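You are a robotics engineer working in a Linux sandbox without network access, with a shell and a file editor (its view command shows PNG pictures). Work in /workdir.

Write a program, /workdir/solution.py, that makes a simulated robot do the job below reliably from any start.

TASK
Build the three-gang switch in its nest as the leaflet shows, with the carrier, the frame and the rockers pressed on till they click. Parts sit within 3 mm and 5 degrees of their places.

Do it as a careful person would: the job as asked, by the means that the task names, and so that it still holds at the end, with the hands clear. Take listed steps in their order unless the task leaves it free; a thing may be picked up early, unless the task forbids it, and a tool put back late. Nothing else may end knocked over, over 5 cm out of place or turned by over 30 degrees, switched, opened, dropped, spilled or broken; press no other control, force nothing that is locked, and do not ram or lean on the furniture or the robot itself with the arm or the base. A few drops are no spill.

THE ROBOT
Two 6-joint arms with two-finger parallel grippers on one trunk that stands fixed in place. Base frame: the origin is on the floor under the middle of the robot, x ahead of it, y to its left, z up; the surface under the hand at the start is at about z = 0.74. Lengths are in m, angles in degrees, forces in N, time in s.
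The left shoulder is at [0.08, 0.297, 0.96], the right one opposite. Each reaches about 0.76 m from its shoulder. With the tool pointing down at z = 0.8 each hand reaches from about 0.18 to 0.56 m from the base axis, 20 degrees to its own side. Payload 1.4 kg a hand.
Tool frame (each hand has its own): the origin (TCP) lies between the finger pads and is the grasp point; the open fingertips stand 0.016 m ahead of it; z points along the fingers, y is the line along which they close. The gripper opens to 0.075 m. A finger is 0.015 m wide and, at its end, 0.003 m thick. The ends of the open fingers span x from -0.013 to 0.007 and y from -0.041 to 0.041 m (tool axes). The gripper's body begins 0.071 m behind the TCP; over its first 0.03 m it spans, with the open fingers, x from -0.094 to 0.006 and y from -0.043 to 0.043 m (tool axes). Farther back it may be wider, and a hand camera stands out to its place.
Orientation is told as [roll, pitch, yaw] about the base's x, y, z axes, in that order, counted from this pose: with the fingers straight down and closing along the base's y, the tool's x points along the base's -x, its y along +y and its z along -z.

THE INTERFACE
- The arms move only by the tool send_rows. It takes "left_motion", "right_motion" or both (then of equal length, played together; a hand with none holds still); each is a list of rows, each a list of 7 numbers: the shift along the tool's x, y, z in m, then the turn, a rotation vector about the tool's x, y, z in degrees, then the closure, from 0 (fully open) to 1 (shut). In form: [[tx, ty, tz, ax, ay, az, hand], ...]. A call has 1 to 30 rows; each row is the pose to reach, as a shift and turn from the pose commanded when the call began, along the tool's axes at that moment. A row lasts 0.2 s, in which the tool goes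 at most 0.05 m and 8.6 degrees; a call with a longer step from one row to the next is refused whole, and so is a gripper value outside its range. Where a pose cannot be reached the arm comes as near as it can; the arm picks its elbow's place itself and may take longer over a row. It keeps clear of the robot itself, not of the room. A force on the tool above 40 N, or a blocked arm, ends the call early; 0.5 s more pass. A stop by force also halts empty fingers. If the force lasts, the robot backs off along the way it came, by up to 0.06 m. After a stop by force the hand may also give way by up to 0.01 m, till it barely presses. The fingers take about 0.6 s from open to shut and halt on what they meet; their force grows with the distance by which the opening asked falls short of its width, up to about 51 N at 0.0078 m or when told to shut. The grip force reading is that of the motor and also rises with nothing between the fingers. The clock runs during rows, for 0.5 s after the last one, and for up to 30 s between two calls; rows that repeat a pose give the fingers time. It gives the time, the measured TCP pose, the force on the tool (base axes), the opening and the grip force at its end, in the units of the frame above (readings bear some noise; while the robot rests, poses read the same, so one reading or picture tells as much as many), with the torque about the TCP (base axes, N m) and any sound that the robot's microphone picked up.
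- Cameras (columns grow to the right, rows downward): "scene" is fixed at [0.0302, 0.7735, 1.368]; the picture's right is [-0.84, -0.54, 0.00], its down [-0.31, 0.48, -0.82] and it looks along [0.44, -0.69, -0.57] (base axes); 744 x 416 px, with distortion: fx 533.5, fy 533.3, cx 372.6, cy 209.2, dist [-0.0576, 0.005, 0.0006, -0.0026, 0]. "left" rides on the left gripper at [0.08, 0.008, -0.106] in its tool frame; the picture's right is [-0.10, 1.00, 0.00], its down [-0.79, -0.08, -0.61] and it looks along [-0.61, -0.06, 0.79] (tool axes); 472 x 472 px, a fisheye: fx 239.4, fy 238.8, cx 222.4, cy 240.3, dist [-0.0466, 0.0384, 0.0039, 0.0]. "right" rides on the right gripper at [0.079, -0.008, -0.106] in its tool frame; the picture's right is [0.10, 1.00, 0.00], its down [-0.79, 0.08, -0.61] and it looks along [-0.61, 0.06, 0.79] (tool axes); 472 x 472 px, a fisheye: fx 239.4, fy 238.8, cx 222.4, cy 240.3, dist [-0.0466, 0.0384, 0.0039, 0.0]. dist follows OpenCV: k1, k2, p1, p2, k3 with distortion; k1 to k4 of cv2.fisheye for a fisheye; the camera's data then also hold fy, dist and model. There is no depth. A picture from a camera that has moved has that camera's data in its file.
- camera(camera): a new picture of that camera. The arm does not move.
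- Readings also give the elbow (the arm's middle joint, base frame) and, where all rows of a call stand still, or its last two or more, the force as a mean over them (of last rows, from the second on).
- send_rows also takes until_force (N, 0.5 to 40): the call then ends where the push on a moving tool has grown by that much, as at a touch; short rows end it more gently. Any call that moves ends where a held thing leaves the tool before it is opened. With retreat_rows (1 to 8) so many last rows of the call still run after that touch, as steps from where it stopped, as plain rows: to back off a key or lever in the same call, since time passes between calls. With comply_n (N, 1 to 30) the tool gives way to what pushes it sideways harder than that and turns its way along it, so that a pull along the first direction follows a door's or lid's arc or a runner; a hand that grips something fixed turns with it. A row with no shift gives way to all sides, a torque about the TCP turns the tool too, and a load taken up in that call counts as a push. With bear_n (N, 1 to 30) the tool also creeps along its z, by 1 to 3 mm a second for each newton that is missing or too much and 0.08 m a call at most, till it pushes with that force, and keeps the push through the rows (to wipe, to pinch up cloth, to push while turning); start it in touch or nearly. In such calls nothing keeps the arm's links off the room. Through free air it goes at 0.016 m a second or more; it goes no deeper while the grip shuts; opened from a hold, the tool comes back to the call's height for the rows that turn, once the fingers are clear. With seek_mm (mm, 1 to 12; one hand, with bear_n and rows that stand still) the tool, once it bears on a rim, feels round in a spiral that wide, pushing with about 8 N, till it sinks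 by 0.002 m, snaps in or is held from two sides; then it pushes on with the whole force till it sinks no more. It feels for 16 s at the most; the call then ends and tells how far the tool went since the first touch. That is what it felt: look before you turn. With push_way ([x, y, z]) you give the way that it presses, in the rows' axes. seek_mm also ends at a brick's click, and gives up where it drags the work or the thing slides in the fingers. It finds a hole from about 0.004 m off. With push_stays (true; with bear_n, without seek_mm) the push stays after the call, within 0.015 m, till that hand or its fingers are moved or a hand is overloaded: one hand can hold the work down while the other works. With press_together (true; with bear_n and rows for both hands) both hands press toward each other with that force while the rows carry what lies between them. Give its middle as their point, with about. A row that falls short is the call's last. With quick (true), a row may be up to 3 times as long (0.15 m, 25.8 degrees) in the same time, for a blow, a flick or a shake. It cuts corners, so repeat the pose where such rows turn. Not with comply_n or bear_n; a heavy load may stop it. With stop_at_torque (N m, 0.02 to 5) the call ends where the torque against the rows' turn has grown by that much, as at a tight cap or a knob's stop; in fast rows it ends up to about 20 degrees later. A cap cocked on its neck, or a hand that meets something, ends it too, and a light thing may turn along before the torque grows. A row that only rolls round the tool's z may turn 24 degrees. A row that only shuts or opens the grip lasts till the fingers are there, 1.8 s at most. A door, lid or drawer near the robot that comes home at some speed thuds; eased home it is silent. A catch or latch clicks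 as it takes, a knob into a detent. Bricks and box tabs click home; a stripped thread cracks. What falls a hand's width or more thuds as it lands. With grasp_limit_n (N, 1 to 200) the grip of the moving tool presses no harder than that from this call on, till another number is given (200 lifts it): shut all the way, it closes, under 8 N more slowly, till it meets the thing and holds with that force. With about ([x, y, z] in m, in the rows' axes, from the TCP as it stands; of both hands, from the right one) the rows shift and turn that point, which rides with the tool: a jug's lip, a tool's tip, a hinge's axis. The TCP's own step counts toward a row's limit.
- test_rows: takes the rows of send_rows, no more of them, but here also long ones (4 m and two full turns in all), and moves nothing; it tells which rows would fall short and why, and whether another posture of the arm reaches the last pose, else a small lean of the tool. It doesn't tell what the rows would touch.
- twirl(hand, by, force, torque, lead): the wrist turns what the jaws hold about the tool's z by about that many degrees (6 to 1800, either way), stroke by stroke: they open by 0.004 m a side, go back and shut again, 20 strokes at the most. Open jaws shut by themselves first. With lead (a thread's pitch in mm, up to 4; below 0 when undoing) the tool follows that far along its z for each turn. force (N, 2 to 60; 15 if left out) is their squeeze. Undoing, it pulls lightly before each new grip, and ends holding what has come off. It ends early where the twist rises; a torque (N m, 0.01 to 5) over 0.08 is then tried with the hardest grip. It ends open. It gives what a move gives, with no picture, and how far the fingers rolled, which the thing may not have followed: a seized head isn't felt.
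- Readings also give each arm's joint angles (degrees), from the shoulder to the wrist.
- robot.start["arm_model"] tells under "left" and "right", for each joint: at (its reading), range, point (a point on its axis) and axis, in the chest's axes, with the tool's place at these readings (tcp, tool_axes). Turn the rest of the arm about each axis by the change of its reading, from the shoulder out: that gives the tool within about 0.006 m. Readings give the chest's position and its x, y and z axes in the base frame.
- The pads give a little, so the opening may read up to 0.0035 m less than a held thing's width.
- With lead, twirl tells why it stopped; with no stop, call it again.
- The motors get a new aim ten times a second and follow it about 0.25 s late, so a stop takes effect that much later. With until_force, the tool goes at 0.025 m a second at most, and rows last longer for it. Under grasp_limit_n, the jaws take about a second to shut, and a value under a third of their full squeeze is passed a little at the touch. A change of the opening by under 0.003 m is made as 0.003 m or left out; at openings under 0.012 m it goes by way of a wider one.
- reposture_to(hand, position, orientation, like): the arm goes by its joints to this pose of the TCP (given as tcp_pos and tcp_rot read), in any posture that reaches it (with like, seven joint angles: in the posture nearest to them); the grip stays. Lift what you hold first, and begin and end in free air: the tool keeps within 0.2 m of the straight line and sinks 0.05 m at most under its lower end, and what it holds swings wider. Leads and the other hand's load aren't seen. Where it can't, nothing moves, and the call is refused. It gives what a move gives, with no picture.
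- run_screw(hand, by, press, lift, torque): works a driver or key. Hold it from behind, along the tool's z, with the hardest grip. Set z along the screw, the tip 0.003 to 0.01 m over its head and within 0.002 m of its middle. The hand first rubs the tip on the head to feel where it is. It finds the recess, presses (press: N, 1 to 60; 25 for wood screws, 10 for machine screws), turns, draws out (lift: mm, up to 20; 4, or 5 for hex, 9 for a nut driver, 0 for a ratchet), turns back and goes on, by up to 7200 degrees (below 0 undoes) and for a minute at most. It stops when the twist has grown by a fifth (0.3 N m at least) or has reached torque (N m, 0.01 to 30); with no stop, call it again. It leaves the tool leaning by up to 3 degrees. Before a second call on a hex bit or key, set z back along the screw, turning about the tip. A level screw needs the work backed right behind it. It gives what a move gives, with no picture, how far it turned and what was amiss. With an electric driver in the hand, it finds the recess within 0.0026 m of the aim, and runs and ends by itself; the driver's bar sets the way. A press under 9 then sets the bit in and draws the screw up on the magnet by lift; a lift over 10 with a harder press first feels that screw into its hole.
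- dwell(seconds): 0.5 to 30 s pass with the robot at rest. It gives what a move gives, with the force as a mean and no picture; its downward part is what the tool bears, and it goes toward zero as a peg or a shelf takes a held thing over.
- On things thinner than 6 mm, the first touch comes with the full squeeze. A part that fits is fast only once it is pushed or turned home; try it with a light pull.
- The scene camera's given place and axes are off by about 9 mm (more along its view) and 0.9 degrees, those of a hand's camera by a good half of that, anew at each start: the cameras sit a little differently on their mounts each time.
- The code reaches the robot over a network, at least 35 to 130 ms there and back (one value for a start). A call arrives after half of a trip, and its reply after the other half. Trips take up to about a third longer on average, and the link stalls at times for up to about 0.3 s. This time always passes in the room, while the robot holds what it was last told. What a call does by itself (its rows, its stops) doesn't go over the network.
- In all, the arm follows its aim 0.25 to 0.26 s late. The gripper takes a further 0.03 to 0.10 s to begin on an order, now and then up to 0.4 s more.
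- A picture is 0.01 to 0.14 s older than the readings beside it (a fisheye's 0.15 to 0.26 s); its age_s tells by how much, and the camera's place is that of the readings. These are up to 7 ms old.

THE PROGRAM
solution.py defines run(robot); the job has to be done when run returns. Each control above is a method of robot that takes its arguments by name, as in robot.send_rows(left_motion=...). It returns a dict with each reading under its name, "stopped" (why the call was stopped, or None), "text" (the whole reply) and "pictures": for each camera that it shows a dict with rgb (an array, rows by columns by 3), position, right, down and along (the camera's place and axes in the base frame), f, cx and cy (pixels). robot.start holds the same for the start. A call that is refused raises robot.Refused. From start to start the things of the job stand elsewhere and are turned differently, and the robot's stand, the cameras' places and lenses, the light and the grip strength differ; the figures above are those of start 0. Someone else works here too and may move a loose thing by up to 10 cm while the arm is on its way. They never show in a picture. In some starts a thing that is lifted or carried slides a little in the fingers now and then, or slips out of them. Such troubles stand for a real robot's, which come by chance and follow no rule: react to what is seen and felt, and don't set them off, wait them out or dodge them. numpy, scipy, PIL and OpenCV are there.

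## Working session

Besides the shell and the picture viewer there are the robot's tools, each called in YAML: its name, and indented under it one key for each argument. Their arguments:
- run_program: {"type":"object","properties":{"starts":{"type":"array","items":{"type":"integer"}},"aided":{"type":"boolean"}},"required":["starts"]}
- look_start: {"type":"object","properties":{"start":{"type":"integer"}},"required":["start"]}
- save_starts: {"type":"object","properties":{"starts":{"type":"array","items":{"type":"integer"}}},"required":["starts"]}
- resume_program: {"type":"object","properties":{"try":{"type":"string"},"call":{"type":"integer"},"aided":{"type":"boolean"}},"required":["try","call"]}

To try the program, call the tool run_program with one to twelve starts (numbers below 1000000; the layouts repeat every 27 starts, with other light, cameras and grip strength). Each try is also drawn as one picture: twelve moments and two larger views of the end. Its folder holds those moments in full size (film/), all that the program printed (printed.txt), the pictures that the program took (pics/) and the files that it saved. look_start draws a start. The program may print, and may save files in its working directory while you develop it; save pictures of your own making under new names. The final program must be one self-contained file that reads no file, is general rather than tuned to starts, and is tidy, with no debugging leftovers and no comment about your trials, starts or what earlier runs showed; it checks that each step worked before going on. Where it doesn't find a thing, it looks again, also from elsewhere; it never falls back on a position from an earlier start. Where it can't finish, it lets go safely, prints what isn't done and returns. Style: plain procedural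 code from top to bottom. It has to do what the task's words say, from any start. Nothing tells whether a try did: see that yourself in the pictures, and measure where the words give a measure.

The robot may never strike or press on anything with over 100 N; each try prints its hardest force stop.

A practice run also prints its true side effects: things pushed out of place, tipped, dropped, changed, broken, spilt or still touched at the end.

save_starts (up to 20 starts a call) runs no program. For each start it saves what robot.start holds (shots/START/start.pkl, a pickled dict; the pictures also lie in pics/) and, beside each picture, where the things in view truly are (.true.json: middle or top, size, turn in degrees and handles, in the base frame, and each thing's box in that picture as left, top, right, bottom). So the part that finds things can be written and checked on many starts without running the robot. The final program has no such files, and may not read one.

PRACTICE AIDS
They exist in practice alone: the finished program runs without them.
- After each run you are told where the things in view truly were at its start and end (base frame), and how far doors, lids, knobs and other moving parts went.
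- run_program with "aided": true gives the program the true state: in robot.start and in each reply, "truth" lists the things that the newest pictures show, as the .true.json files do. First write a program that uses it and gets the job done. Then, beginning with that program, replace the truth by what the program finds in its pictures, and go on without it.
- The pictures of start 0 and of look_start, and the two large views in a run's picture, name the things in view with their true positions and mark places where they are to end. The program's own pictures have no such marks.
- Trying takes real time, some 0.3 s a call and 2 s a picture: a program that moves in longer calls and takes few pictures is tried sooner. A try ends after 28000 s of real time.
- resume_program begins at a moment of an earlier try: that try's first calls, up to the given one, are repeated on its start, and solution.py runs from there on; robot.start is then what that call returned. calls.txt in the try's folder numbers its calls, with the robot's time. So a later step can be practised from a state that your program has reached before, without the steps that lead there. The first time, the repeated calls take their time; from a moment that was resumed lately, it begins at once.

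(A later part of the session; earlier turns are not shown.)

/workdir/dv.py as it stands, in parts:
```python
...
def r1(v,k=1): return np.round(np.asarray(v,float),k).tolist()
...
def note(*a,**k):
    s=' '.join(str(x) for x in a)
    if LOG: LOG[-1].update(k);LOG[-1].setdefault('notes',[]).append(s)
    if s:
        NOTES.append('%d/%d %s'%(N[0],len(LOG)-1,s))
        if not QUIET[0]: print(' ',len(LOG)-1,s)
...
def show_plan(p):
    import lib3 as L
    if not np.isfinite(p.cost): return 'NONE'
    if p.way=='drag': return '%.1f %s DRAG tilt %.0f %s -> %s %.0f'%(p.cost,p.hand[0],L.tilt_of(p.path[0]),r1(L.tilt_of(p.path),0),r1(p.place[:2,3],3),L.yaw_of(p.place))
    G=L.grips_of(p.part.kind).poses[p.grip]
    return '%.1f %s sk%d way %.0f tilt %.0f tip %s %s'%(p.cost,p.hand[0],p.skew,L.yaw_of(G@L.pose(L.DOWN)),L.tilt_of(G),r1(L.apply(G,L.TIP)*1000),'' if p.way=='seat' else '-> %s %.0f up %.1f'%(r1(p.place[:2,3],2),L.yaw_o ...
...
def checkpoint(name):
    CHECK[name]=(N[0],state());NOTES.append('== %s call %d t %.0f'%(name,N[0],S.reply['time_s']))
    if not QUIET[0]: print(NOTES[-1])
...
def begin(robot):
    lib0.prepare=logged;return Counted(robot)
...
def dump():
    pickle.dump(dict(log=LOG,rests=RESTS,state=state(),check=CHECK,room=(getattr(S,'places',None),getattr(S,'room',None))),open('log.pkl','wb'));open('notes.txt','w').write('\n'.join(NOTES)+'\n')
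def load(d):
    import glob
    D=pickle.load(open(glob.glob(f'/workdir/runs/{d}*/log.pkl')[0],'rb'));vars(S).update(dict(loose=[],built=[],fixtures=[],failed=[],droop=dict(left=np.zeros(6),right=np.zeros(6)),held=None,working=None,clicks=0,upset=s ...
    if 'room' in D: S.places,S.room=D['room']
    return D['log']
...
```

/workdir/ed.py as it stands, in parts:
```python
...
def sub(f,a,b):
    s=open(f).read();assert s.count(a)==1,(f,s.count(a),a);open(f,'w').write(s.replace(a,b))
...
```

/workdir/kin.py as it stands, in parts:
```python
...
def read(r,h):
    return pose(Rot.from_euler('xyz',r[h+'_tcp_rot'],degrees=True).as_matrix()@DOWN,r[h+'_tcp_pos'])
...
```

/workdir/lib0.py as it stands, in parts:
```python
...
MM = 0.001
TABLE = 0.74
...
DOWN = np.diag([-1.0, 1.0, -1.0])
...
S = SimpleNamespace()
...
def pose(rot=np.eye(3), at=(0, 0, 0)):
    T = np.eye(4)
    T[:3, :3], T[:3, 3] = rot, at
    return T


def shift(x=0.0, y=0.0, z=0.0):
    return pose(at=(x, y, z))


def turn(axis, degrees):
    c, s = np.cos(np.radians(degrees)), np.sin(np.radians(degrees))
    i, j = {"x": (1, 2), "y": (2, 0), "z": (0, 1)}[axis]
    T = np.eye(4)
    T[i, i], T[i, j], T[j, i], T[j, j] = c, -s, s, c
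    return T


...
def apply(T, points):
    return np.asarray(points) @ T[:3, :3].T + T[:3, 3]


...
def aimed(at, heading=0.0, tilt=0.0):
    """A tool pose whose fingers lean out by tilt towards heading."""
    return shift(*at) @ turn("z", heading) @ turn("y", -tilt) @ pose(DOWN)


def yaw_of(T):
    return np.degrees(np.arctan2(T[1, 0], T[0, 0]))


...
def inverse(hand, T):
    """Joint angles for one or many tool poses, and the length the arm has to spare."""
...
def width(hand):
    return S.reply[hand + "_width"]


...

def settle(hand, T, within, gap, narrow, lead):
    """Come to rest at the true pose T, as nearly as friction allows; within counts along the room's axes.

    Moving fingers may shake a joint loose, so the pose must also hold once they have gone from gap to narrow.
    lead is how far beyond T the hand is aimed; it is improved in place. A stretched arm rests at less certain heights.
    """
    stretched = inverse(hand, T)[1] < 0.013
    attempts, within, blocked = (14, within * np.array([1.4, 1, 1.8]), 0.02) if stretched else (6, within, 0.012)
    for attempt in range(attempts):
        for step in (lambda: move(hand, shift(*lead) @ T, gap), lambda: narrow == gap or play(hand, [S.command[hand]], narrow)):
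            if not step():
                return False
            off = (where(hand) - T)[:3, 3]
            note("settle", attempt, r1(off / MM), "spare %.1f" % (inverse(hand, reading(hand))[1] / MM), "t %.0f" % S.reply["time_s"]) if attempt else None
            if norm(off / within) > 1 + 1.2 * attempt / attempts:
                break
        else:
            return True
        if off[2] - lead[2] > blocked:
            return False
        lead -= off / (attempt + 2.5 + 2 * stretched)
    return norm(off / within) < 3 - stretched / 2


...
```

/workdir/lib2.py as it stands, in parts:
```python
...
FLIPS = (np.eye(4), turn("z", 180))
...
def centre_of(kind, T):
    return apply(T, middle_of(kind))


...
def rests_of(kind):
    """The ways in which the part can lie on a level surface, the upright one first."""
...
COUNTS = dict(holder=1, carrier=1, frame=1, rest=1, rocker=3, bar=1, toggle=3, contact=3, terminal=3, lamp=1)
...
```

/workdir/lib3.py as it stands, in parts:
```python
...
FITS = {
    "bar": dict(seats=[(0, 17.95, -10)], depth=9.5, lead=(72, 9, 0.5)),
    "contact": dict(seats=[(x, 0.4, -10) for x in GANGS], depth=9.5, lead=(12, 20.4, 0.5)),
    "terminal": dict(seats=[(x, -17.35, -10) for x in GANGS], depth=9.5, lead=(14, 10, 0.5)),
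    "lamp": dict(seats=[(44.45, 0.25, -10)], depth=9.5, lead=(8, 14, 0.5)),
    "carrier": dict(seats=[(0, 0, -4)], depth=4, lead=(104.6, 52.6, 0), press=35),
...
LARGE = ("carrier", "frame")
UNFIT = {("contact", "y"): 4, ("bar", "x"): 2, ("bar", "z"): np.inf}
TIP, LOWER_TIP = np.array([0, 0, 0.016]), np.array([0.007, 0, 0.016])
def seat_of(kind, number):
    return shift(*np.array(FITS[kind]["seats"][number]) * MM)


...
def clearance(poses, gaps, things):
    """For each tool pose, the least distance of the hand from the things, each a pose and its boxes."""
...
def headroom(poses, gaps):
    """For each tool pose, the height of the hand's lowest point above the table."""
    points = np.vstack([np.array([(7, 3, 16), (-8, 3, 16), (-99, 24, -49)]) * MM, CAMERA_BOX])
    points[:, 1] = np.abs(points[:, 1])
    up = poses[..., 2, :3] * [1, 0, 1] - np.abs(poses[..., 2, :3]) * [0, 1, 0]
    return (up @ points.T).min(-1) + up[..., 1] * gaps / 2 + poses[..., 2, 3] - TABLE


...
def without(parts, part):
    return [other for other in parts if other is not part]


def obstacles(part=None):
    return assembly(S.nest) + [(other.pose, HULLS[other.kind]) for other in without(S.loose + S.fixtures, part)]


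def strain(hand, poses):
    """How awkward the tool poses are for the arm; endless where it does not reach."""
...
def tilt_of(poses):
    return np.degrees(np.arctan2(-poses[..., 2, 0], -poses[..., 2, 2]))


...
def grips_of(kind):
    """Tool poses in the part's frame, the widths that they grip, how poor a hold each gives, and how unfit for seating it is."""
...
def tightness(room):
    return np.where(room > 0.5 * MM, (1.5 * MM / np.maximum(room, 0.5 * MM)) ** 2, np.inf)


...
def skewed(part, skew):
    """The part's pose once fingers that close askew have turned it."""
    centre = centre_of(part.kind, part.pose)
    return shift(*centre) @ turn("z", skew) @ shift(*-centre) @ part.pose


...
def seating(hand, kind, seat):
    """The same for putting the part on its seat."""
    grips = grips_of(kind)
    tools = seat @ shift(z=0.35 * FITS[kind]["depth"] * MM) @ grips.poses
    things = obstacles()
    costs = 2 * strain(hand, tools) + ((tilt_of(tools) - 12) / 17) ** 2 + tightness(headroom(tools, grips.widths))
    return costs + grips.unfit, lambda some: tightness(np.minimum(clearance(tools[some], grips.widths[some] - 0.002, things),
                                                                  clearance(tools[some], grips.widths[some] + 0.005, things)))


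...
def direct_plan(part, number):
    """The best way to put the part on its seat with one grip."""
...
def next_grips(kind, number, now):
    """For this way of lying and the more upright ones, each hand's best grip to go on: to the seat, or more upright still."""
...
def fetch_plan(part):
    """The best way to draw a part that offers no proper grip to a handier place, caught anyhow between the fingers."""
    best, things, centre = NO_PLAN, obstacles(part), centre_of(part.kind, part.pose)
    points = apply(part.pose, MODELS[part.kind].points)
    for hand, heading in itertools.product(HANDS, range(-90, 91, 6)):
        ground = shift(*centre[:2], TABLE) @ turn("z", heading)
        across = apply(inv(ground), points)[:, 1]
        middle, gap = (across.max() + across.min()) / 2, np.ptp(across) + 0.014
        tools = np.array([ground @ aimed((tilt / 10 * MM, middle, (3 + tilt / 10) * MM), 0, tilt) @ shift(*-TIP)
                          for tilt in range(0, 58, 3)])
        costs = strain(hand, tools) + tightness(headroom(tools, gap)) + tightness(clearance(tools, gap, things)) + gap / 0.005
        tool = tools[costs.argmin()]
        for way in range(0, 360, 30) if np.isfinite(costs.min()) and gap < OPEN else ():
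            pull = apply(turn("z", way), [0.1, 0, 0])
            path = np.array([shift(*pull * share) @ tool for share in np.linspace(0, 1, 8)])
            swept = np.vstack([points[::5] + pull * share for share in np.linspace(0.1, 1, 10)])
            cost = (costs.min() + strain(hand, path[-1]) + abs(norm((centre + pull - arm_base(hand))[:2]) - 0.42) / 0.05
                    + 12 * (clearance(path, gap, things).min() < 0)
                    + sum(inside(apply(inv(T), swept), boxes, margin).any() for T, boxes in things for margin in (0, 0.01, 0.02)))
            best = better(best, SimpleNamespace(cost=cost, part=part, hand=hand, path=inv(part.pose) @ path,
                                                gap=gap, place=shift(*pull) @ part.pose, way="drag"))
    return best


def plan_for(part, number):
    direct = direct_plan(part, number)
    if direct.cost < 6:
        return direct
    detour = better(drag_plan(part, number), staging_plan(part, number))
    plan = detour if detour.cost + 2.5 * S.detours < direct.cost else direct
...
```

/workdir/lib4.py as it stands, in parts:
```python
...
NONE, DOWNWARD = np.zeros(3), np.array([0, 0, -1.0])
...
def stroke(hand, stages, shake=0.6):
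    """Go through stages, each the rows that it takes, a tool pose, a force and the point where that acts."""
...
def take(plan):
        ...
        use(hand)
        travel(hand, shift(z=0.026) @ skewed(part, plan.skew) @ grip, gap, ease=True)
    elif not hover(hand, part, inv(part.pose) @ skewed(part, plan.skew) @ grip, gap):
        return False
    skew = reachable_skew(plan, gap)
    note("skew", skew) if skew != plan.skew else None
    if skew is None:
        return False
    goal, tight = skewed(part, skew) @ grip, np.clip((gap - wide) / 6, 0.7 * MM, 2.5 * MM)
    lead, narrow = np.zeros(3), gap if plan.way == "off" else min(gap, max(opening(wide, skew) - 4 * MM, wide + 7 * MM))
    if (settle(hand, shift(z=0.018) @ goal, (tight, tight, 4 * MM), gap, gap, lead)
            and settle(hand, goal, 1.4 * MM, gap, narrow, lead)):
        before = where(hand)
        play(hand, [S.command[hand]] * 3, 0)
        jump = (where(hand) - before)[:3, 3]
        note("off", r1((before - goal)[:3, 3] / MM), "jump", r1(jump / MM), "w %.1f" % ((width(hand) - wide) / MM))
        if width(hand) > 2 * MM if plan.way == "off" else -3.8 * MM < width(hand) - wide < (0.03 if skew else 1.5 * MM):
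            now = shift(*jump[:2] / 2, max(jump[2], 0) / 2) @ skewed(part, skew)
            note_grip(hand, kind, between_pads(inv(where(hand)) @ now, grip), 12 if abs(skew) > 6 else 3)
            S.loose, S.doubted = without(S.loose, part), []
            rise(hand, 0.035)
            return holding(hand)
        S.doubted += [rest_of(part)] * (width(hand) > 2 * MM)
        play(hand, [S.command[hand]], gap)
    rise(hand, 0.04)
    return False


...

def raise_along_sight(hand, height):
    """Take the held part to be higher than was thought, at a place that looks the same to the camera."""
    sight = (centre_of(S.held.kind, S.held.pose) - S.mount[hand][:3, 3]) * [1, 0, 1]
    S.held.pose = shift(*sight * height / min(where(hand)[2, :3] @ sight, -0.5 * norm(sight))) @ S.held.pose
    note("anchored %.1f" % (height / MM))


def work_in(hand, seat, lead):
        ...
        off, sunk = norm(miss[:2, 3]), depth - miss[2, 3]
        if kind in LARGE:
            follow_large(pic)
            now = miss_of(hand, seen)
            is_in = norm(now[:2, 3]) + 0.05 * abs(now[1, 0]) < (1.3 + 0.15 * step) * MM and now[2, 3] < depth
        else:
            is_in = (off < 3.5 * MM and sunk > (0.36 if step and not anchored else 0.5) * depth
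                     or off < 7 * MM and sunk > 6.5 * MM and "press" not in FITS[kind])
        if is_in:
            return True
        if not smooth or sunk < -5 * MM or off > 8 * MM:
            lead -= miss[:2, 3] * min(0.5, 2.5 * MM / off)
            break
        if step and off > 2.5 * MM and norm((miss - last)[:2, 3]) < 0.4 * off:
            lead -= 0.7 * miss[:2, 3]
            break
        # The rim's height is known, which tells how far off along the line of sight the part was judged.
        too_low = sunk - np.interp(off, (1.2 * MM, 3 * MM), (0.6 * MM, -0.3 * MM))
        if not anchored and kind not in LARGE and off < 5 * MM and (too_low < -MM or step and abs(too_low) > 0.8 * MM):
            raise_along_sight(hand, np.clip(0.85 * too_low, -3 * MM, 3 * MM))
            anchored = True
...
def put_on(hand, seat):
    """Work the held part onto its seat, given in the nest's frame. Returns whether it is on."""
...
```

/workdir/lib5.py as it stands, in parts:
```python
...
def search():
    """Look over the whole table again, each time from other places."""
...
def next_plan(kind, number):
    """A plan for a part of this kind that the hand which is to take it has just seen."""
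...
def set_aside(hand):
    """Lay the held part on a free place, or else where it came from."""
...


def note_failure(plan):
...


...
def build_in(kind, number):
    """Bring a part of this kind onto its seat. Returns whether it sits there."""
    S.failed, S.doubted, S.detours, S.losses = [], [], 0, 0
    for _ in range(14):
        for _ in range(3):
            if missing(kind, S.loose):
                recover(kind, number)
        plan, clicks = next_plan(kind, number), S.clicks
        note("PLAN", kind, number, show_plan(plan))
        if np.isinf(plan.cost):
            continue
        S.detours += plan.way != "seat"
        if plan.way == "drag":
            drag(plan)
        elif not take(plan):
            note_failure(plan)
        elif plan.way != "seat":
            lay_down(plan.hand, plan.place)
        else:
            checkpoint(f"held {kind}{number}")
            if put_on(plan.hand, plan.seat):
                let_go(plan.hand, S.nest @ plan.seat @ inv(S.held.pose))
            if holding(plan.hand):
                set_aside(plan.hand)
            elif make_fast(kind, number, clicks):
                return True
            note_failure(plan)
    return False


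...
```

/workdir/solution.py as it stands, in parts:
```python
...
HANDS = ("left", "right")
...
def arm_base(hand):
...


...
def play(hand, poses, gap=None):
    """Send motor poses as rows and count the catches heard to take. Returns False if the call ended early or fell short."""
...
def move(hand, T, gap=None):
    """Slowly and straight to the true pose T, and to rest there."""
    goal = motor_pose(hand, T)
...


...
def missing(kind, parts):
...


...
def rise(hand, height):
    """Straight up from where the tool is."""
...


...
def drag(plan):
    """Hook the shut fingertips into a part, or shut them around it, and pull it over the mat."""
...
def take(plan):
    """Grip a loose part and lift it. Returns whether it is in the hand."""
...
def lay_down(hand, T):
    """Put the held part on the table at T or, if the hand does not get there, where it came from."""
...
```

```bash
cd /workdir; ls runs/*/log.pkl | wc -l; ls runs/*/log.pkl | tail -20 | tr '\n' ' '; cat > t61.py <<'E'
import glob,re,numpy as np,collections
DEPTH=dict(bar=9.5,contact=9.5,terminal=9.5,lamp=9.5,carrier=4,toggle=5.8,frame=3.8,rocker=6.2)
R=[]
for d in sorted(glob.glob('runs/0[456]*')):
    try: L=open(d+'/notes.txt').read().split('\n')
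    except OSError: continue
    plan=None;cur=None
    for l in L:
        m=re.search(r'PLAN (\w+) \d ([\d.]+) (\w) sk-?\d+ way (-?\d+) tilt (-?\d+)',l)
        if m: plan=m.groups()
        if l.startswith('== held') and plan: cur=dict(run=d[5:],kind=plan[0],hand=plan[2],way=float(plan[3]),tilt=float(plan[4]),miss=[],calls=[]);R.append(cur)
        m=re.match(r'(\d+)/\d+ miss \[(.*?)\|',l)
        if m and cur is not None:
            if cur['calls'] and cur['calls'][-1]==m.group(1): cur['miss'].pop();cur['calls'].pop()
            cur['miss'].append([float(x) for x in m.group(2).split()]);cur['calls'].append(m.group(1))
R=[r for r in R if r['miss']]
for r in R:
    a=np.array([np.cos(np.radians(r['way'])),np.sin(np.radians(r['way']))]);m=np.array(r['miss'][0])
    r['ahead']=m[:2]@a;r['side']=(a[0]*m[1]-a[1]*m[0])*(1 if r['hand']=='l' else -1);r['n']=len(r['miss'])
for kind in DEPTH:
    for lo,hi in((-40,5),(5,20),(20,29),(29,40),(40,60)):
        X=[r for r in R if r['kind']==kind and lo<r['tilt']<=hi]
        if not X: continue
        F=[r for r in X if r['n']>1]
        print('%-9s %3d..%2d n=%3d retry %2d  mean looks %.1f ahead all %.1f±%.1f side %.1f±%.1f'%(kind,lo,hi,len(X),len(F),np.mean([r['n'] for r in X]),np.mean([r['ahead'] for r in X]),np.std([r['ahead'] for r in X]),np.mean([r['side'] for r in X]),np.std([r['side'] for r in X])),' failed firsts:',' '.join('%.0f/%.0f'%(r['ahead'],r['side']) for r in F[:14]))
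E
python t61.py
```

```text
53
runs/028_start82/log.pkl runs/029_start82/log.pkl runs/031_start81/log.pkl runs/032_start81/log.pkl runs/033_start86/log.pkl runs/038_start7/log.pkl runs/039_start7/log.pkl runs/040_start108/log.pkl runs/044_start177/log.pkl runs/050_start209/log.pkl runs/050_start212/log.pkl runs/050_start236/log.pkl runs/050_start239/log.pkl runs/050_start250/log.pkl runs/054_start200/log.pkl runs/054_start209/log.pkl runs/054_start212/log.pkl runs/057_start309/log.pkl runs/058_start306/log.pkl runs/062_start415/log.pkl bar       -40.. 5 n=  4 retry  1  mean looks 1.2 ahead all -0.3±0.2 side 0.9±0.3  failed firsts: -0/1
bar         5..20 n= 15 retry  1  mean looks 1.1 ahead all -0.5±0.7 side 0.0±3.3  failed firsts: -1/12
bar        20..29 n= 24 retry  5  mean looks 1.7 ahead all -1.4±1.6 side 0.3±2.9  failed firsts: -1/4 -2/0 -2/13 2/1 -6/0
bar        29..40 n=  8 retry  4  mean looks 1.9 ahead all -3.0±1.6 side 1.8±4.3  failed firsts: -7/4 -2/12 -3/0 -4/-0
bar        40..60 n=  7 retry  2  mean looks 3.3 ahead all -2.9±2.1 side -0.9±0.5  failed firsts: -6/-0 -5/-0
contact     5..20 n= 64 retry  9  mean looks 1.2 ahead all -0.0±3.3 side -0.4±1.9  failed firsts: 11/-6 0/-3 10/-2 9/-5 2/-2 10/-9 1/-4 9/-7 8/-4
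contact    20..29 n= 65 retry  8  mean looks 1.2 ahead all -0.4±3.0 side -0.3±1.6  failed firsts: 6/-5 12/-7 1/-2 0/-1 10/-5 -1/-4 10/-1 9/-6
contact    29..40 n= 23 retry  6  mean looks 1.8 ahead all 0.7±3.4 side -1.1±2.7  failed firsts: 3/-5 7/-6 7/-6 4/-4 7/-7 7/-6
terminal    5..20 n= 88 retry 21  mean looks 1.3 ahead all -0.0±2.3 side 0.1±1.0  failed firsts: 4/1 1/-2 4/-2 5/-1 3/3 4/-1 4/-1 5/-1 4/0 2/-3 3/-3 4/0 4/2 3/-3
terminal   20..29 n= 22 retry 10  mean looks 2.1 ahead all -0.2±2.5 side 0.8±1.2  failed firsts: 4/0 -4/-0 5/3 2/3 4/2 1/3 1/3 2/0 -2/0 4/1
terminal   29..40 n= 34 retry 15  mean looks 2.0 ahead all -0.8±1.9 side -0.4±1.1  failed firsts: -4/0 0/-4 2/-1 -1/-1 -4/1 1/0 2/0 -1/-2 1/-2 2/-0 1/-3 0/-1 3/-2 1/-0
terminal   40..60 n=  2 retry  0  mean looks 1.0 ahead all 0.4±1.9 side 0.5±0.5  failed firsts: 
lamp        5..20 n= 19 retry  3  mean looks 1.3 ahead all 1.0±2.5 side 0.5±1.8  failed firsts: 11/0 1/5 3/6
lamp       20..29 n= 15 retry  4  mean looks 1.3 ahead all 0.1±1.3 side 0.3±1.0  failed firsts: 1/3 1/1 1/1 3/-0
lamp       29..40 n=  9 retry  3  mean looks 1.3 ahead all 0.6±0.8 side 0.6±1.7  failed firsts: -0/5 1/-0 1/2
lamp       40..60 n=  2 retry  0  mean looks 1.0 ahead all -0.8±1.0 side 0.9±0.7  failed firsts: 
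carrier     5..20 n= 18 retry  3  mean looks 1.3 ahead all 0.1±0.7 side -0.1±0.4  failed firsts: -2/-0 1/-0 -1/-0
carrier    20..29 n= 18 retry 10  mean looks 1.7 ahead all 0.3±0.8 side -0.1±0.7  failed firsts: 1/-0 0/1 -1/-1 2/1 0/-1 -1/1 0/1 2/-0 2/-1 1/-1
carrier    29..40 n=  8 retry  5  mean looks 1.9 ahead all -0.2±0.7 side -0.3±0.9  failed firsts: -1/1 1/-2 0/-1 -1/-0 -1/-1
carrier    40..60 n=  1 retry  1  mean looks 4.0 ahead all 1.5±0.0 side -1.1±0.0  failed firsts: 2/-1
toggle    -40.. 5 n=  1 retry  0  mean looks 1.0 ahead all 1.5±0.0 side -0.2±0.0  failed firsts: 
toggle      5..20 n= 27 retry  4  mean looks 1.9 ahead all 0.7±1.3 side 0.5±1.0  failed firsts: -0/1 1/4 4/-0 4/-1
toggle     20..29 n= 41 retry  8  mean looks 1.8 ahead all 0.8±1.5 side 0.6±1.6  failed firsts: 3/5 1/-0 -0/4 -1/6 4/6 4/-2 4/-0 -0/3
toggle     29..40 n= 41 retry 11  mean looks 2.3 ahead all -0.1±1.3 side 0.8±1.6  failed firsts: 3/1 1/1 -0/4 -0/4 -2/5 1/2 1/-0 0/0 -1/5 -1/0 2/5
toggle     40..60 n= 32 retry 10  mean looks 2.5 ahead all -0.6±1.4 side 0.8±1.6  failed firsts: 3/6 -1/1 -0/-1 2/7 -2/0 -2/1 -2/2 -0/2 -1/-1 -2/-2
frame     -40.. 5 n=  1 retry  0  mean looks 1.0 ahead all -0.5±0.0 side -0.7±0.0  failed firsts: 
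frame       5..20 n= 21 retry 10  mean looks 2.0 ahead all 0.1±1.1 side -0.9±2.2  failed firsts: 1/1 -1/1 -3/-4 -1/-4 1/0 -1/-1 0/-8 0/-3 1/-0 2/-3
frame      20..29 n= 17 retry 10  mean looks 1.8 ahead all -0.6±0.9 side -0.7±1.5  failed firsts: -1/-3 -1/-1 -2/0 -1/-0 1/0 0/-1 -3/-1 0/-6 -1/0 -1/0
frame      29..40 n=  5 retry  5  mean looks 3.8 ahead all -0.5±0.8 side -1.3±2.0  failed firsts: 0/1 -2/0 -1/-0 -0/-3 0/-4
rocker      5..20 n= 63 retry  8  mean looks 1.1 ahead all -0.2±0.9 side 0.1±0.8  failed firsts: 0/-2 4/-1 2/0 1/-0 -2/-0 2/2 -1/-2 -1/-1
rocker     20..29 n= 37 retry  5  mean looks 1.2 ahead all -1.0±0.9 side -0.2±0.8  failed firsts: -2/1 -0/-2 -1/-3 -4/0 -1/0
rocker     29..40 n= 27 retry  6  mean looks 1.3 ahead all -0.6±1.5 side -0.3±1.0  failed firsts: -0/-3 -2/1 1/1 2/-0 4/-4 0/-0
rocker     40..60 n=  1 retry  1  mean looks 15.0 ahead all -0.0±0.0 side -3.2±0.0  failed firsts: -0/-3
```

```bash
cd /workdir; cat ed.py; cat slip_dev.py; cat full_dev.py; cat ev.sh; sed -n 76,130p lib2.py
```

```text
import re
def sub(f,a,b):
    s=open(f).read();assert s.count(a)==1,(f,s.count(a),a);open(f,'w').write(s.replace(a,b))
def fn(f,name,new):
    """replace a whole top-level function (new may hold several, or be empty)"""
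    s=open(f).read();m=re.search(r'(^@[^\n]*\n)?^def %s\(.*?(?=^\S|\Z)'%name,s,re.S|re.M);assert m,(f,name)
    tail=m.group(0)[len(m.group(0).rstrip('\n')):]
    open(f,'w').write(s[:m.start()]+(new.strip('\n')+tail if new else '')+s[m.end():])
import sys;sys.path.insert(0,'/workdir')
import dv,lib5
from lib4 import *
def run(robot):
  try:
    dv.QUIET[0]=True
    rng=np.random.default_rng(int(robot.start['pictures']['left']['rgb'].sum()))
    todo={(k,0 if rng.random()<.6 else int(rng.integers(COUNTS[k]))) for k in FITS};real=lib5.take
    def take(plan):
        ok=real(plan);kind=plan.part.kind;key=(kind,sum(b[0]==kind for b in S.built));hand=plan.hand
        if not ok or key not in todo: return ok
        todo.remove(key)
        T=where(hand);T=shift(*T[:3,3])@shift(z=rng.uniform(-.01,.02))@turn('y',rng.normal()*10)@turn('x',rng.normal()*6)@shift(*-T[:3,3])@T
        play(hand,[motor_pose(hand,drawn_in(hand,T))]*3)
        play(hand,[S.command[hand]]*3,min(OPEN,S.held.width+.02));note('LOST',kind);S.held=None
        return False
    lib5.take=take
    lib5.run(dv.begin(robot))
  finally: dv.dump()
import sys;sys.path.insert(0,'/workdir')
import dv,lib5
def run(robot):
  try:
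    dv.QUIET[0]=True
    lib5.run(dv.begin(robot))
  finally: dv.dump()
#!/bin/bash
# ev.sh run : only the noteworthy lines
for d in runs/$1*; do echo "#### $d"; python - $d <<'P'
import sys,re
L=[l.rstrip() for l in open(sys.argv[1]+'/notes.txt') if ' offer ' not in l]
seg=[];segs=[]
for l in L:
    seg.append(l)
    if l.startswith('== done') or l.startswith('== ready'): segs.append(seg);seg=[]
segs.append(seg)
for s in segs:
    if not s: continue
    if s[-1].startswith('== ready'):
        w=[l for l in s if re.search(r'mount 0\.[0-6]|nest 0\.[0-5]|STOP|stopped|reach',l)]
        if w: print('ready:',' | '.join(x[:70] for x in w))
        continue
    o=[];feel=0;last=None
    for l in s:
        w=l.split()
        if len(w)<2 or w[0]=='==': continue
        k=w[1]
        if k=='miss':
            if w[0]!=last: feel+=1
            last=w[0];continue
        if feel and k not in('held','nest','anchored'): o.append('f%d'%feel);feel=0
        if k=='close': o.append('c%s'%w[3][1:]+('' if 'up 1.0' in l else '^'+w[7]))
        elif k=='PLAN': o.append('[%s]'%(w[4]+w[5]+(' '+w[6] if w[6]!='sk0' else '')+(' t'+w[w.index('tilt')+1])+('>' if '->' in l else '') if w[4]!='NONE' else 'NONE'))
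        elif k=='pre': o.append('p'+w[2][1:])
        elif k=='off': o.append('w'+w[-1])
        elif k=='shut': o.append('s'+w[2][1:])
        elif k=='press' and 'snap' in l: o.append('snap'+w[2])
        elif k=='press' and w[2] in('28','32','48') : o.append('P'+w[2])
        elif k=='RESULT': o.append('=%s'%w[4])
        elif k=='SURVEY': o.append('SURVEY'+''.join(w[2:]))
        elif k=='REPLY' and 'snap' not in l: o.append('!'+' '.join(w[2:])[:38]+'@'+w[0])
        elif k in('laid','dragged','DROPPED','LOST'): o.append(k+'@'+w[0])
        elif k=='FOUND': o.append('FOUND%.2f@'%max(eval(l[l.index('['):l.index(']')+1]))+w[0])
        elif 'SLID' in l: o.append('SLID@'+w[0])
        elif k=='nest' and float(w[2])<.4: o.append('n'+w[2][1:])
    t=' '.join(o)
    if len(sys.argv)>2 or t.count('[')!=1 or re.search(r'f[3-9]|f1\d|!|SLID|DROP|P\d|n\.|[cps]\.[0-5]',t) or t.count('=')!=1: print(s[-1].split()[2] if s[-1].startswith('== done') else 'FAILED',s[0].split()[0],t)
P
done

def outer_box(kind):
    return np.array([[MODELS[kind].boxes.min((0, 1)), MODELS[kind].boxes.max((0, 1))]])


def middle_of(kind):
    return size_of(kind) * [0, 0, 0.5]


def centre_of(kind, T):
    return apply(T, middle_of(kind))


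def likeness(kind, rgb):
    """How well each colour suits the part."""
    colours, best = np.stack(chroma(rgb), -1) / np.float32([0.08, 0.1, 0.3]), np.inf
    for a, b in np.float32(COLOURS[kind]) / np.float32([0.08, 0.1, 0.3]):
        share = np.clip((colours - a) @ (b - a) / ((b - a) @ (b - a)), 0, 1)
        best = np.minimum(best, ((colours - a - share[..., None] * (b - a)) ** 2).sum(-1))
    return 1 / (1 + (best / 2.2) ** 2)


def above(values, limit, blur):
    return 0.5 + 0.5 * np.tanh((values - limit) / blur)


def not_mat(rgb):
    red, _, light = chroma(rgb)
    return above(red, 0.15 * np.clip(light, -0.35, 0.5) - 0.2, 0.04)


def brassy(rgb):
    red, blue, _ = chroma(rgb)
    return above(-blue, 0.42, 0.1) * above(red, -0.15, 0.05)


def on_level(pic, pixels, level):
    way, eye = rays(pic, np.asarray(pixels, float)) @ pic["pose"][:3, :3].T, pic["pose"][:3, 3]
    return eye + way * ((level - eye[2]) / np.minimum(way[..., 2], -0.02))[..., None]


def patch_around(pic, at, half, count):
    """An undistorted cut-out that looks straight at a point, and its camera's pose."""
    eye = pic["pose"][:3, 3]
    z = (at - eye) / norm(at - eye)
    x = np.cross(pic["pose"][:3, 1], z)
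    view = pose(np.column_stack([x / norm(x), np.cross(z, x) / norm(x), z]), eye)
    focal = count / 2 / half * norm(at - eye)
    u, v = np.meshgrid(*[(np.arange(count) - (count - 1) / 2) / focal] * 2)
    pixels = project(pic, apply(inv(pic["pose"]) @ view, np.dstack([u, v, np.ones_like(u)])))
    rgb = cv2.remap(balanced(pic), pixels.astype(np.float32), None, cv2.INTER_LINEAR)
    return SimpleNamespace(view=view, focal=focal, count=count, rgb=rgb,
                           valid=in_view(pic, pixels) & ~lookup(covered_in(pic), pixels))
```

```bash
cd /workdir; python - <<'E'
from ed import *
sub('lib0.py','''def settle(hand, T, within, gap, narrow, lead):''','''def at_full_reach(hand, T):
    return inverse(hand, T)[1] < 0.013


def settle(hand, T, within, gap, narrow, lead):''')
sub('lib0.py','stretched = inverse(hand, T)[1] < 0.013','stretched = at_full_reach(hand, T)')
sub('lib3.py','''    things = obstacles()
    costs = 2 * strain(hand, tools) + ((tilt_of(tools) - 12) / 17) ** 2 + tightness(headroom(tools, grips.widths))
''','''    things, tilts = obstacles(), tilt_of(tools)
    # The bar is hard to place along its length when the camera looks at it nearly end on.
    slanted = ((tilts - 12) / 17) ** 2 + (kind == "bar") * np.clip((tilts - 25) * 1.2, 0, 9)
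    costs = 2 * strain(hand, tools) + slanted + tightness(headroom(tools, grips.widths))
''')
sub('lib4.py','''def raise_along_sight(hand, height):''','''def shove_along(hand, T):
    """Push the held bar to and fro about the pose T, so that an end which has stayed on the rim drops in."""
    tool, way, at = T @ inv(S.held.pose), T[:3, 0], T[:3, 3]
    stages = [(3, shift(*3 * MM * share * way) @ tool, 3 * (share * way + DOWNWARD), at)
              for share in (0, 1, 1, -1, -1, 0.6, -0.6, 0)]
    stroke(hand, stages + [(4, shift(z=-2 * MM) @ tool, 4 * DOWNWARD, at)])


def raise_along_sight(hand, height):''')
sub('lib4.py','''        if is_in:
            return True
''','''        if is_in:
            if kind == "bar":
                shove_along(hand, aim @ shift(*-miss[:2, 3], max(miss[2, 3], 0)))
            return True
''')
sub('lib4.py','''    goal, tight = skewed(part, skew) @ grip, np.clip((gap - wide) / 6, 0.7 * MM, 2.5 * MM)
''','''    goal, tight = skewed(part, skew) @ grip, np.clip((gap - wide) / 6, 0.7 * MM, 2.5 * MM)
    # At full reach the arm may spring upwards and a part that gets away is lost: take a deeper hold, and keep any hold.
    far = at_full_reach(hand, goal)
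    goal = shift(z=-np.clip(headroom(goal, gap) - 8 * MM, 0, 3 * MM * far)) @ goal
''')
sub('lib4.py','''        if width(hand) > 2 * MM if plan.way == "off" else -3.8 * MM < width(hand) - wide < (0.03 if skew else 1.5 * MM):
''','''        as_planned = -3.8 * MM < width(hand) - wide < (0.03 if skew else 1.5 * MM)
        if as_planned or width(hand) > 2 * MM and (far or plan.way == "off"):
''')
sub('lib4.py','''            S.loose, S.doubted = without(S.loose, part), []
''','''            S.held.awry = not as_planned or far and apply(inv(S.held.pose) - grip, LOWER_TIP)[2] < -4.5 * MM
            note("AWRY") if S.held.awry else None
            S.loose, S.doubted = without(S.loose, part), []
''')
sub('lib5.py','if put_on(plan.hand, plan.seat):','if not S.held.awry and put_on(plan.hand, plan.seat):')
sub('lib3.py','''        across = apply(inv(ground), points)[:, 1]
        middle, gap = (across.max() + across.min()) / 2, np.ptp(across) + 0.014
        tools = np.array([ground @ aimed((tilt / 10 * MM, middle, (3 + tilt / 10) * MM), 0, tilt) @ shift(*-TIP)
                          for tilt in range(0, 58, 3)])
        costs = strain(hand, tools) + tightness(headroom(tools, gap)) + tightness(clearance(tools, gap, things)) + gap / 0.005
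''','''        along, across, _ = apply(inv(ground), points).T
        middle, gap = (across.max() + across.min()) / 2, np.ptp(across) + 0.014
        tilts, shorts = np.mgrid[0:58:3, 0:-along.min() / MM:2].reshape(2, -1)
        tools = np.array([ground @ aimed(((tilt / 10 - short) * MM, middle, (3 + tilt / 10) * MM), 0, tilt) @ shift(*-TIP)
                          for tilt, short in zip(tilts, shorts)])
        tools[:, 2, 3] += np.maximum(0, 2.5 * MM - headroom(tools, gap))
        costs = strain(hand, tools) + tightness(clearance(tools, gap, things)) + gap / 0.005 + shorts / 3
''')
E
grep -n "note(" build.py | head; cat > t62.py <<'E'
import dv,time,sys
from lib5 import *
dv.QUIET[0]=True
D=pickle=None
import pickle
D=pickle.load(open('runs/050_start250/log.pkl','rb'));vars(S).update({'detours':0,'doubted':[],**D['check']['ready'][1]});S.places,S.room=D['room']
ALL=[(k,n) for k in FITS for n in (0,2,1)[:COUNTS[k]]]
bar=[p for p in S.loose if p.kind=='bar'][0]
t=time.time();print(show_plan(direct_plan(bar,0)),'|',show_plan(plan_for(bar,0)),time.time()-t)
S.built=ALL[:9]
p=max((p for p in S.loose if p.kind=='toggle'),key=lambda p:p.pose[0,3]);print(p.pose[:3,3],show_plan(plan_for(p,0)))
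c=p.pose[:3,3].copy()
for out in (0,0.006,0.012):
  for i,rest in enumerate(rests_of('toggle')):
    res=[]
    for yaw in (0,45,90,135,180,270):
        R=turn('z',yaw)@rest;p.pose=shift(c[0]+out*.93,c[1]+out*.37,TABLE)@shift(*-centre_of('toggle',R)[:2])@R
        t=time.time();f=fetch_plan(p);res.append('%.0f'%f.cost+(' sp%.1f'%(inverse(f.hand,p.pose@f.path[0])[1]/MM) if np.isfinite(f.cost) else ''))
    print(out,i,'%.2f'%rest[2,2],res,'%.1fs'%(time.time()-t))
E
python t62.py
```

```text
14.0 r sk0 way 90 tilt 27 tip [0.0, 2.2, 12.0]  | 13.0 r sk0 way 0 tilt 21 tip [2.7, 0.0, 9.0] -> [0.34, -0.16] -45 up 1.0 12.249757528305054
[ 0.73039384 -0.04915185  0.73990727] 22.0 r sk8 way -90 tilt 60 tip [0.0, 4.0, 24.5] -> [0.34, 0.04] 180 up 1.0
0 0 1.00 ['29 sp6.5', '28 sp6.5', '29 sp6.5', '29 sp6.5', '29 sp6.5', '29 sp6.5'] 4.1s
0 1 0.41 ['29 sp6.9', '27 sp6.9', '29 sp7.8', '29 sp7.4', '29 sp7.9', '29 sp7.1'] 4.0s
0 2 0.40 ['29 sp7.9', '29 sp7.3', '29 sp8.0', '29 sp6.1', '30 sp7.0', '29 sp6.9'] 3.2s
0 3 0.00 ['29 sp7.3', '27 sp6.9', '28 sp7.3', '29 sp6.7', '28 sp7.5', '29 sp5.7'] 3.8s
0 4 0.00 ['29 sp7.5', '29 sp6.8', '29 sp7.8', '28 sp6.0', '30 sp7.4', '29 sp7.0'] 3.3s
0 5 -1.00 ['29 sp6.5', '28 sp6.5', '29 sp6.5', '29 sp6.5', '29 sp6.5', '29 sp6.5'] 4.2s
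0.006 0 1.00 ['31 sp6.2', 'inf', '31 sp6.2', 'inf', '31 sp6.2', '31 sp6.2'] 3.9s
0.006 1 0.41 ['inf', 'inf', 'inf', '32 sp5.1', '31 sp7.6', '31 sp6.7'] 4.1s
0.006 2 0.40 ['inf', '31 sp6.9', '30 sp7.7', '31 sp5.7', '32 sp6.6', 'inf'] 3.3s
0.006 3 0.00 ['inf', 'inf', 'inf', 'inf', '30 sp7.2', '31 sp5.4'] 3.7s
0.006 4 0.00 ['inf', 'inf', '30 sp7.5', '31 sp5.7', '31 sp7.1', 'inf'] 3.2s
0.006 5 -1.00 ['31 sp6.2', 'inf', '31 sp6.2', 'inf', '31 sp6.2', '31 sp6.2'] 3.9s
0.012 0 1.00 ['inf', 'inf', 'inf', 'inf', 'inf', 'inf'] 3.8s
0.012 1 0.41 ['inf', 'inf', 'inf', 'inf', '32 sp5.4', 'inf'] 3.7s
0.012 2 0.40 ['inf', 'inf', '33 sp5.5', 'inf', 'inf', 'inf'] 3.0s
0.012 3 0.00 ['inf', 'inf', 'inf', 'inf', 'inf', 'inf'] 3.5s
0.012 4 0.00 ['inf', 'inf', 'inf', 'inf', 'inf', 'inf'] 3.4s
0.012 5 -1.00 ['inf', 'inf', 'inf', 'inf', 'inf', 'inf'] 4.0s
```

```bash
cd /workdir; grep -c "shove_along\|at_full_reach\|awry" lib0.py lib4.py lib5.py; python - <<'E'
from ed import *
sub('lib3.py','("bar", "x"): 2,','("bar", "x"): 11,')
E
cat > t63.py <<'E'
import dv,time,sys,pickle,glob
from lib5 import *
dv.QUIET[0]=True
for f in sorted(glob.glob('sv*.pkl'))[:1]: print(pickle.load(open(f,'rb')).keys() if isinstance(pickle.load(open(f,'rb')),dict) else type(pickle.load(open(f,'rb'))))
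for d in ('050_start250','050_start209','050_start212','050_start236','050_start239','054_start200','040_start108','062_start415'):
    D=pickle.load(open(f'runs/{d}/log.pkl','rb'))
    if 'ready' not in D['check']: continue
    vars(S).update({'detours':0,'doubted':[],**D['check']['ready'][1]});S.places,S.room=D['room']
    bar=[p for p in S.loose if p.kind=='bar'][0]
    t=time.time();print(d,int(d[9:])%27,show_plan(direct_plan(bar,0)),'|',show_plan(plan_for(bar,0)),'%.0fs'%(time.time()-t))
E
python t63.py
```

```text
lib0.py:2
lib4.py:5
lib5.py:1
dict_keys(['loose', 'built', 'fixtures', 'held', 'working', 'clicks', 'upset', 'rests', 'command', 'gap', 'errors', 'gains', 'given_mount', 'mount', 'sightings', 'nest', 'places', 'room'])
050_start250 7 17.0 r sk0 way 0 tilt 45 tip [5.3, 0.0, 15.0]  | 13.0 r sk0 way 0 tilt 21 tip [2.7, 0.0, 9.0] -> [0.34, -0.16] -45 up 1.0 13s
050_start209 20 3.4 l sk0 way 180 tilt 24 tip [-2.7, 0.0, 12.0]  | 3.4 l sk0 way 180 tilt 24 tip [-2.7, 0.0, 12.0]  1s
050_start212 23 3.4 l sk0 way 0 tilt 24 tip [2.7, 0.0, 12.0]  | 3.4 l sk0 way 0 tilt 24 tip [2.7, 0.0, 12.0]  1s
050_start236 20 3.4 l sk0 way 180 tilt 24 tip [-2.7, 0.0, 12.0]  | 3.4 l sk0 way 180 tilt 24 tip [-2.7, 0.0, 12.0]  1s
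050_start239 23 3.4 l sk0 way 0 tilt 24 tip [2.7, 0.0, 12.0]  | 3.4 l sk0 way 0 tilt 24 tip [2.7, 0.0, 12.0]  1s
054_start200 11 20.6 l sk36 way 180 tilt 48 tip [-5.3, 0.0, 15.0]  | 10.1 l sk28 way 180 tilt 51 tip [-5.3, 0.0, 12.0] -> [0.3, 0.08] 60 up 1.0 10s
040_start108 0 15.2 l sk0 way 0 tilt 42 tip [5.3, 0.0, 13.5]  | 6.3 l sk0 way 0 tilt 42 tip [2.7, 0.0, 10.5] -> [0.42, 0.18] -75 up 1.0 12s
```

```bash
cd /workdir; cat > t63.py <<'E'
import dv,time,sys,pickle,glob
from lib5 import *
dv.QUIET[0]=True
for d in ('050_start250','040_start108'):
    D=pickle.load(open(f'runs/{d}/log.pkl','rb'))
    vars(S).update({'detours':0,'doubted':[],**D['check']['ready'][1]});S.places,S.room=D['room']
    G=grips_of('bar');print(r1(S.nest[:3,3],3))
    for cost,hand,g in next_grips('bar',0,rests_of('bar')[0])[0]:
        T=G.poses[g];print(hand,'%.1f'%cost,'way %.0f tilt %.0f'%(yaw_of(T@pose(DOWN)),tilt_of(T)),r1(apply(T,TIP)/MM),G.widths[g],[r1(inverse(hand,S.nest@seat_of('bar',0)@f@T)[1]/MM) for f in FLIPS])
E
python t63.py; sed -n 1,200p chk.py | head -30
```

```text
[0.569, -0.038, 0.764]
left 29.6 way 90 tilt 39 [0.0, 4.3, 13.5] 0.07200000000000001 [13.8, -201.6]
right 10.4 way 0 tilt -30 [-5.3, 0.0, 13.5] 0.009000000000000001 [7.9, -145.5]
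[0.513, 0.03, 0.764]
left 3.1 way 0 tilt 24 [2.7, 0.0, 12.0] 0.009000000000000001 [19.2, -44.3]
right 12.2 way 180 tilt 30 [2.7, -0.0, 12.0] 0.009000000000000003 [7.8, -100.5]
"""close views of the nest from an unaided run: last before the carrier, last before the frame, last of all"""
import sys,os,glob,json,numpy as np,cv2
from lib2 import *
from mont import mont
ims=[];labels=[];num=lambda f:int(f.split('/')[-1].split('_')[0])
for spec in sys.argv[1:]:
    run,x,y=spec.split(',');nest=np.array([float(x),float(y),0.764]);d=glob.glob(f'runs/*start{run}')[-1];d=sorted(glob.glob(f'runs/*start{run}'))[-1];views=[]
    for f in sorted(glob.glob(d+'/pics/*_[lr]*.json'),key=num):
        p=json.load(open(f))
        if 'position' not in p: continue
        T=given_pose(p);v=apply(inv(T),nest);u=project(p,v)
        if abs(norm(v)-.18)<.03 and 60<u[1]<190 and abs(u[0]-p['cx'])<75:
            im=cv2.imread(f[:-4]+'png');u=u.astype(int);c=im[max(u[1]-95,0):u[1]+95,u[0]-105:u[0]+105]
            views.append((num(f),cv2.resize(c,(210,190)),T[:3,0]))
    pairs=[(a,b) for a,b in zip(views,views[1:]) if 2<=b[0]-a[0]<=5 and abs(a[2][1])>.9 and abs(b[2][0])>.85]
    def shares(c):
        c=cv2.GaussianBlur(c,(0,0),1.5).astype(np.float32)[...,::-1];mat=np.median(np.vstack([c[:8].reshape(-1,3),c[-8:].reshape(-1,3)]),0)
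        red,blue,light=chroma(c*MAT/mat);k=np.ones((7,7))
        cream=cv2.morphologyEx(np.uint8((light>.3)&(blue<-.05)&(blue>-.28)&(abs(red)<.12)),cv2.MORPH_OPEN,k)
        gold=cv2.morphologyEx(np.uint8((light>0)&(blue<-.3)&(red>0)),cv2.MORPH_OPEN,k)
        return cream.mean(),gold.mean()
    sh=np.array([shares(a[1]) for a,b in pairs])
    k=np.argmax(sh[:,0]>.1);m=k+np.argmax(sh[k:,1]>.06)
    print(run,len(pairs),k,m,[a[0] for a,b in pairs])
    chosen=[a for a,b in pairs] if os.environ.get('ALL') else (pairs[k-1][0],pairs[k-1][1],pairs[m-1][0],pairs[-1][0])
    for c in chosen:
        z=1 if os.environ.get('ALL') else 1.5
        ims.append(cv2.resize((255*(c[1]/255.)**.8).astype(np.uint8),None,fx=z,fy=z,interpolation=cv2.INTER_CUBIC));labels.append(f'{run} {c[0]}')
mont(ims,8 if os.environ.get('ALL') else 4,labels=labels)
```

```bash
cd /workdir; python - <<'E'
from ed import *
sub('lib3.py','np.clip((tilts - 25) * 1.2, 0, 9)','np.clip(0.7 * (tilts - 25), 0, 4)')
sub('lib3.py','("bar", "x"): 11,','("bar", "x"): 6,')
E
cat > far2_dev.py <<'E'
"""bar, then the farthest small part; in odd starts the far part is let fall where it stood"""
import sys;sys.path.insert(0,'/workdir')
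import dv,lib5,lib4
from lib5 import *
def run(robot):
  try:
    dv.QUIET[0]=True
    ALL=[(k,n) for k in FITS for n in (0,2,1)[:COUNTS[k]]]
    def build():
        print('bar',build_in('bar',0));S.built.append(('bar',0));checkpoint('done bar0')
        part=max((p for p in S.loose if p.kind not in LARGE),key=lambda p:min(norm((p.pose[:3,3]-arm_base(h))[:2]) for h in HANDS))
        kind=part.kind;S.built=ALL[:max(1,ALL.index((kind,0)))];S.failed,S.detours=[],0
        for p in [p for p in S.loose if p.kind==kind and p is not part]: S.loose=without(S.loose,p);S.fixtures.append(p)
        dropped=False
        for k in range(10):
            if missing(kind,S.loose+S.fixtures): print('lost',kind);break
            plan=next_plan(kind,0)
            note("PLAN",kind,0,show_plan(plan))
            if np.isinf(plan.cost): continue
            S.detours+=plan.way!='seat'
            if plan.way=='drag': drag(plan)
            elif not take(plan): note_failure(plan)
            elif not dropped:
                print('first take ok',kind,k,'awry',S.held.awry);dropped=True;h=plan.hand;T=S.held.taken_from
                move(h,shift(z=.008)@T@inv(S.held.pose));play(h,[S.command[h]]*3,S.held.width+.025);S.held=None;note('LOST',kind);rise(h,.04)
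                S.loose.insert(0,SimpleNamespace(kind=kind,pose=T,upright=False))
            elif plan.way=='mat': lay_down(plan.hand,plan.place)
            elif S.held.awry: set_aside(plan.hand)
            else: print('second take ok',kind,k);set_aside(plan.hand);break
        checkpoint('done '+kind)
    lib5.build=build
    lib5.run(dv.begin(robot))
  finally: dv.dump()
E
cp far2_dev.py solution.py; python -c "
for s in (439,466,493,520,420,447,442,432): print(s,s%27)"
```

```text
439 7
466 7
493 7
520 7
420 15
447 15
442 10
432 0
```

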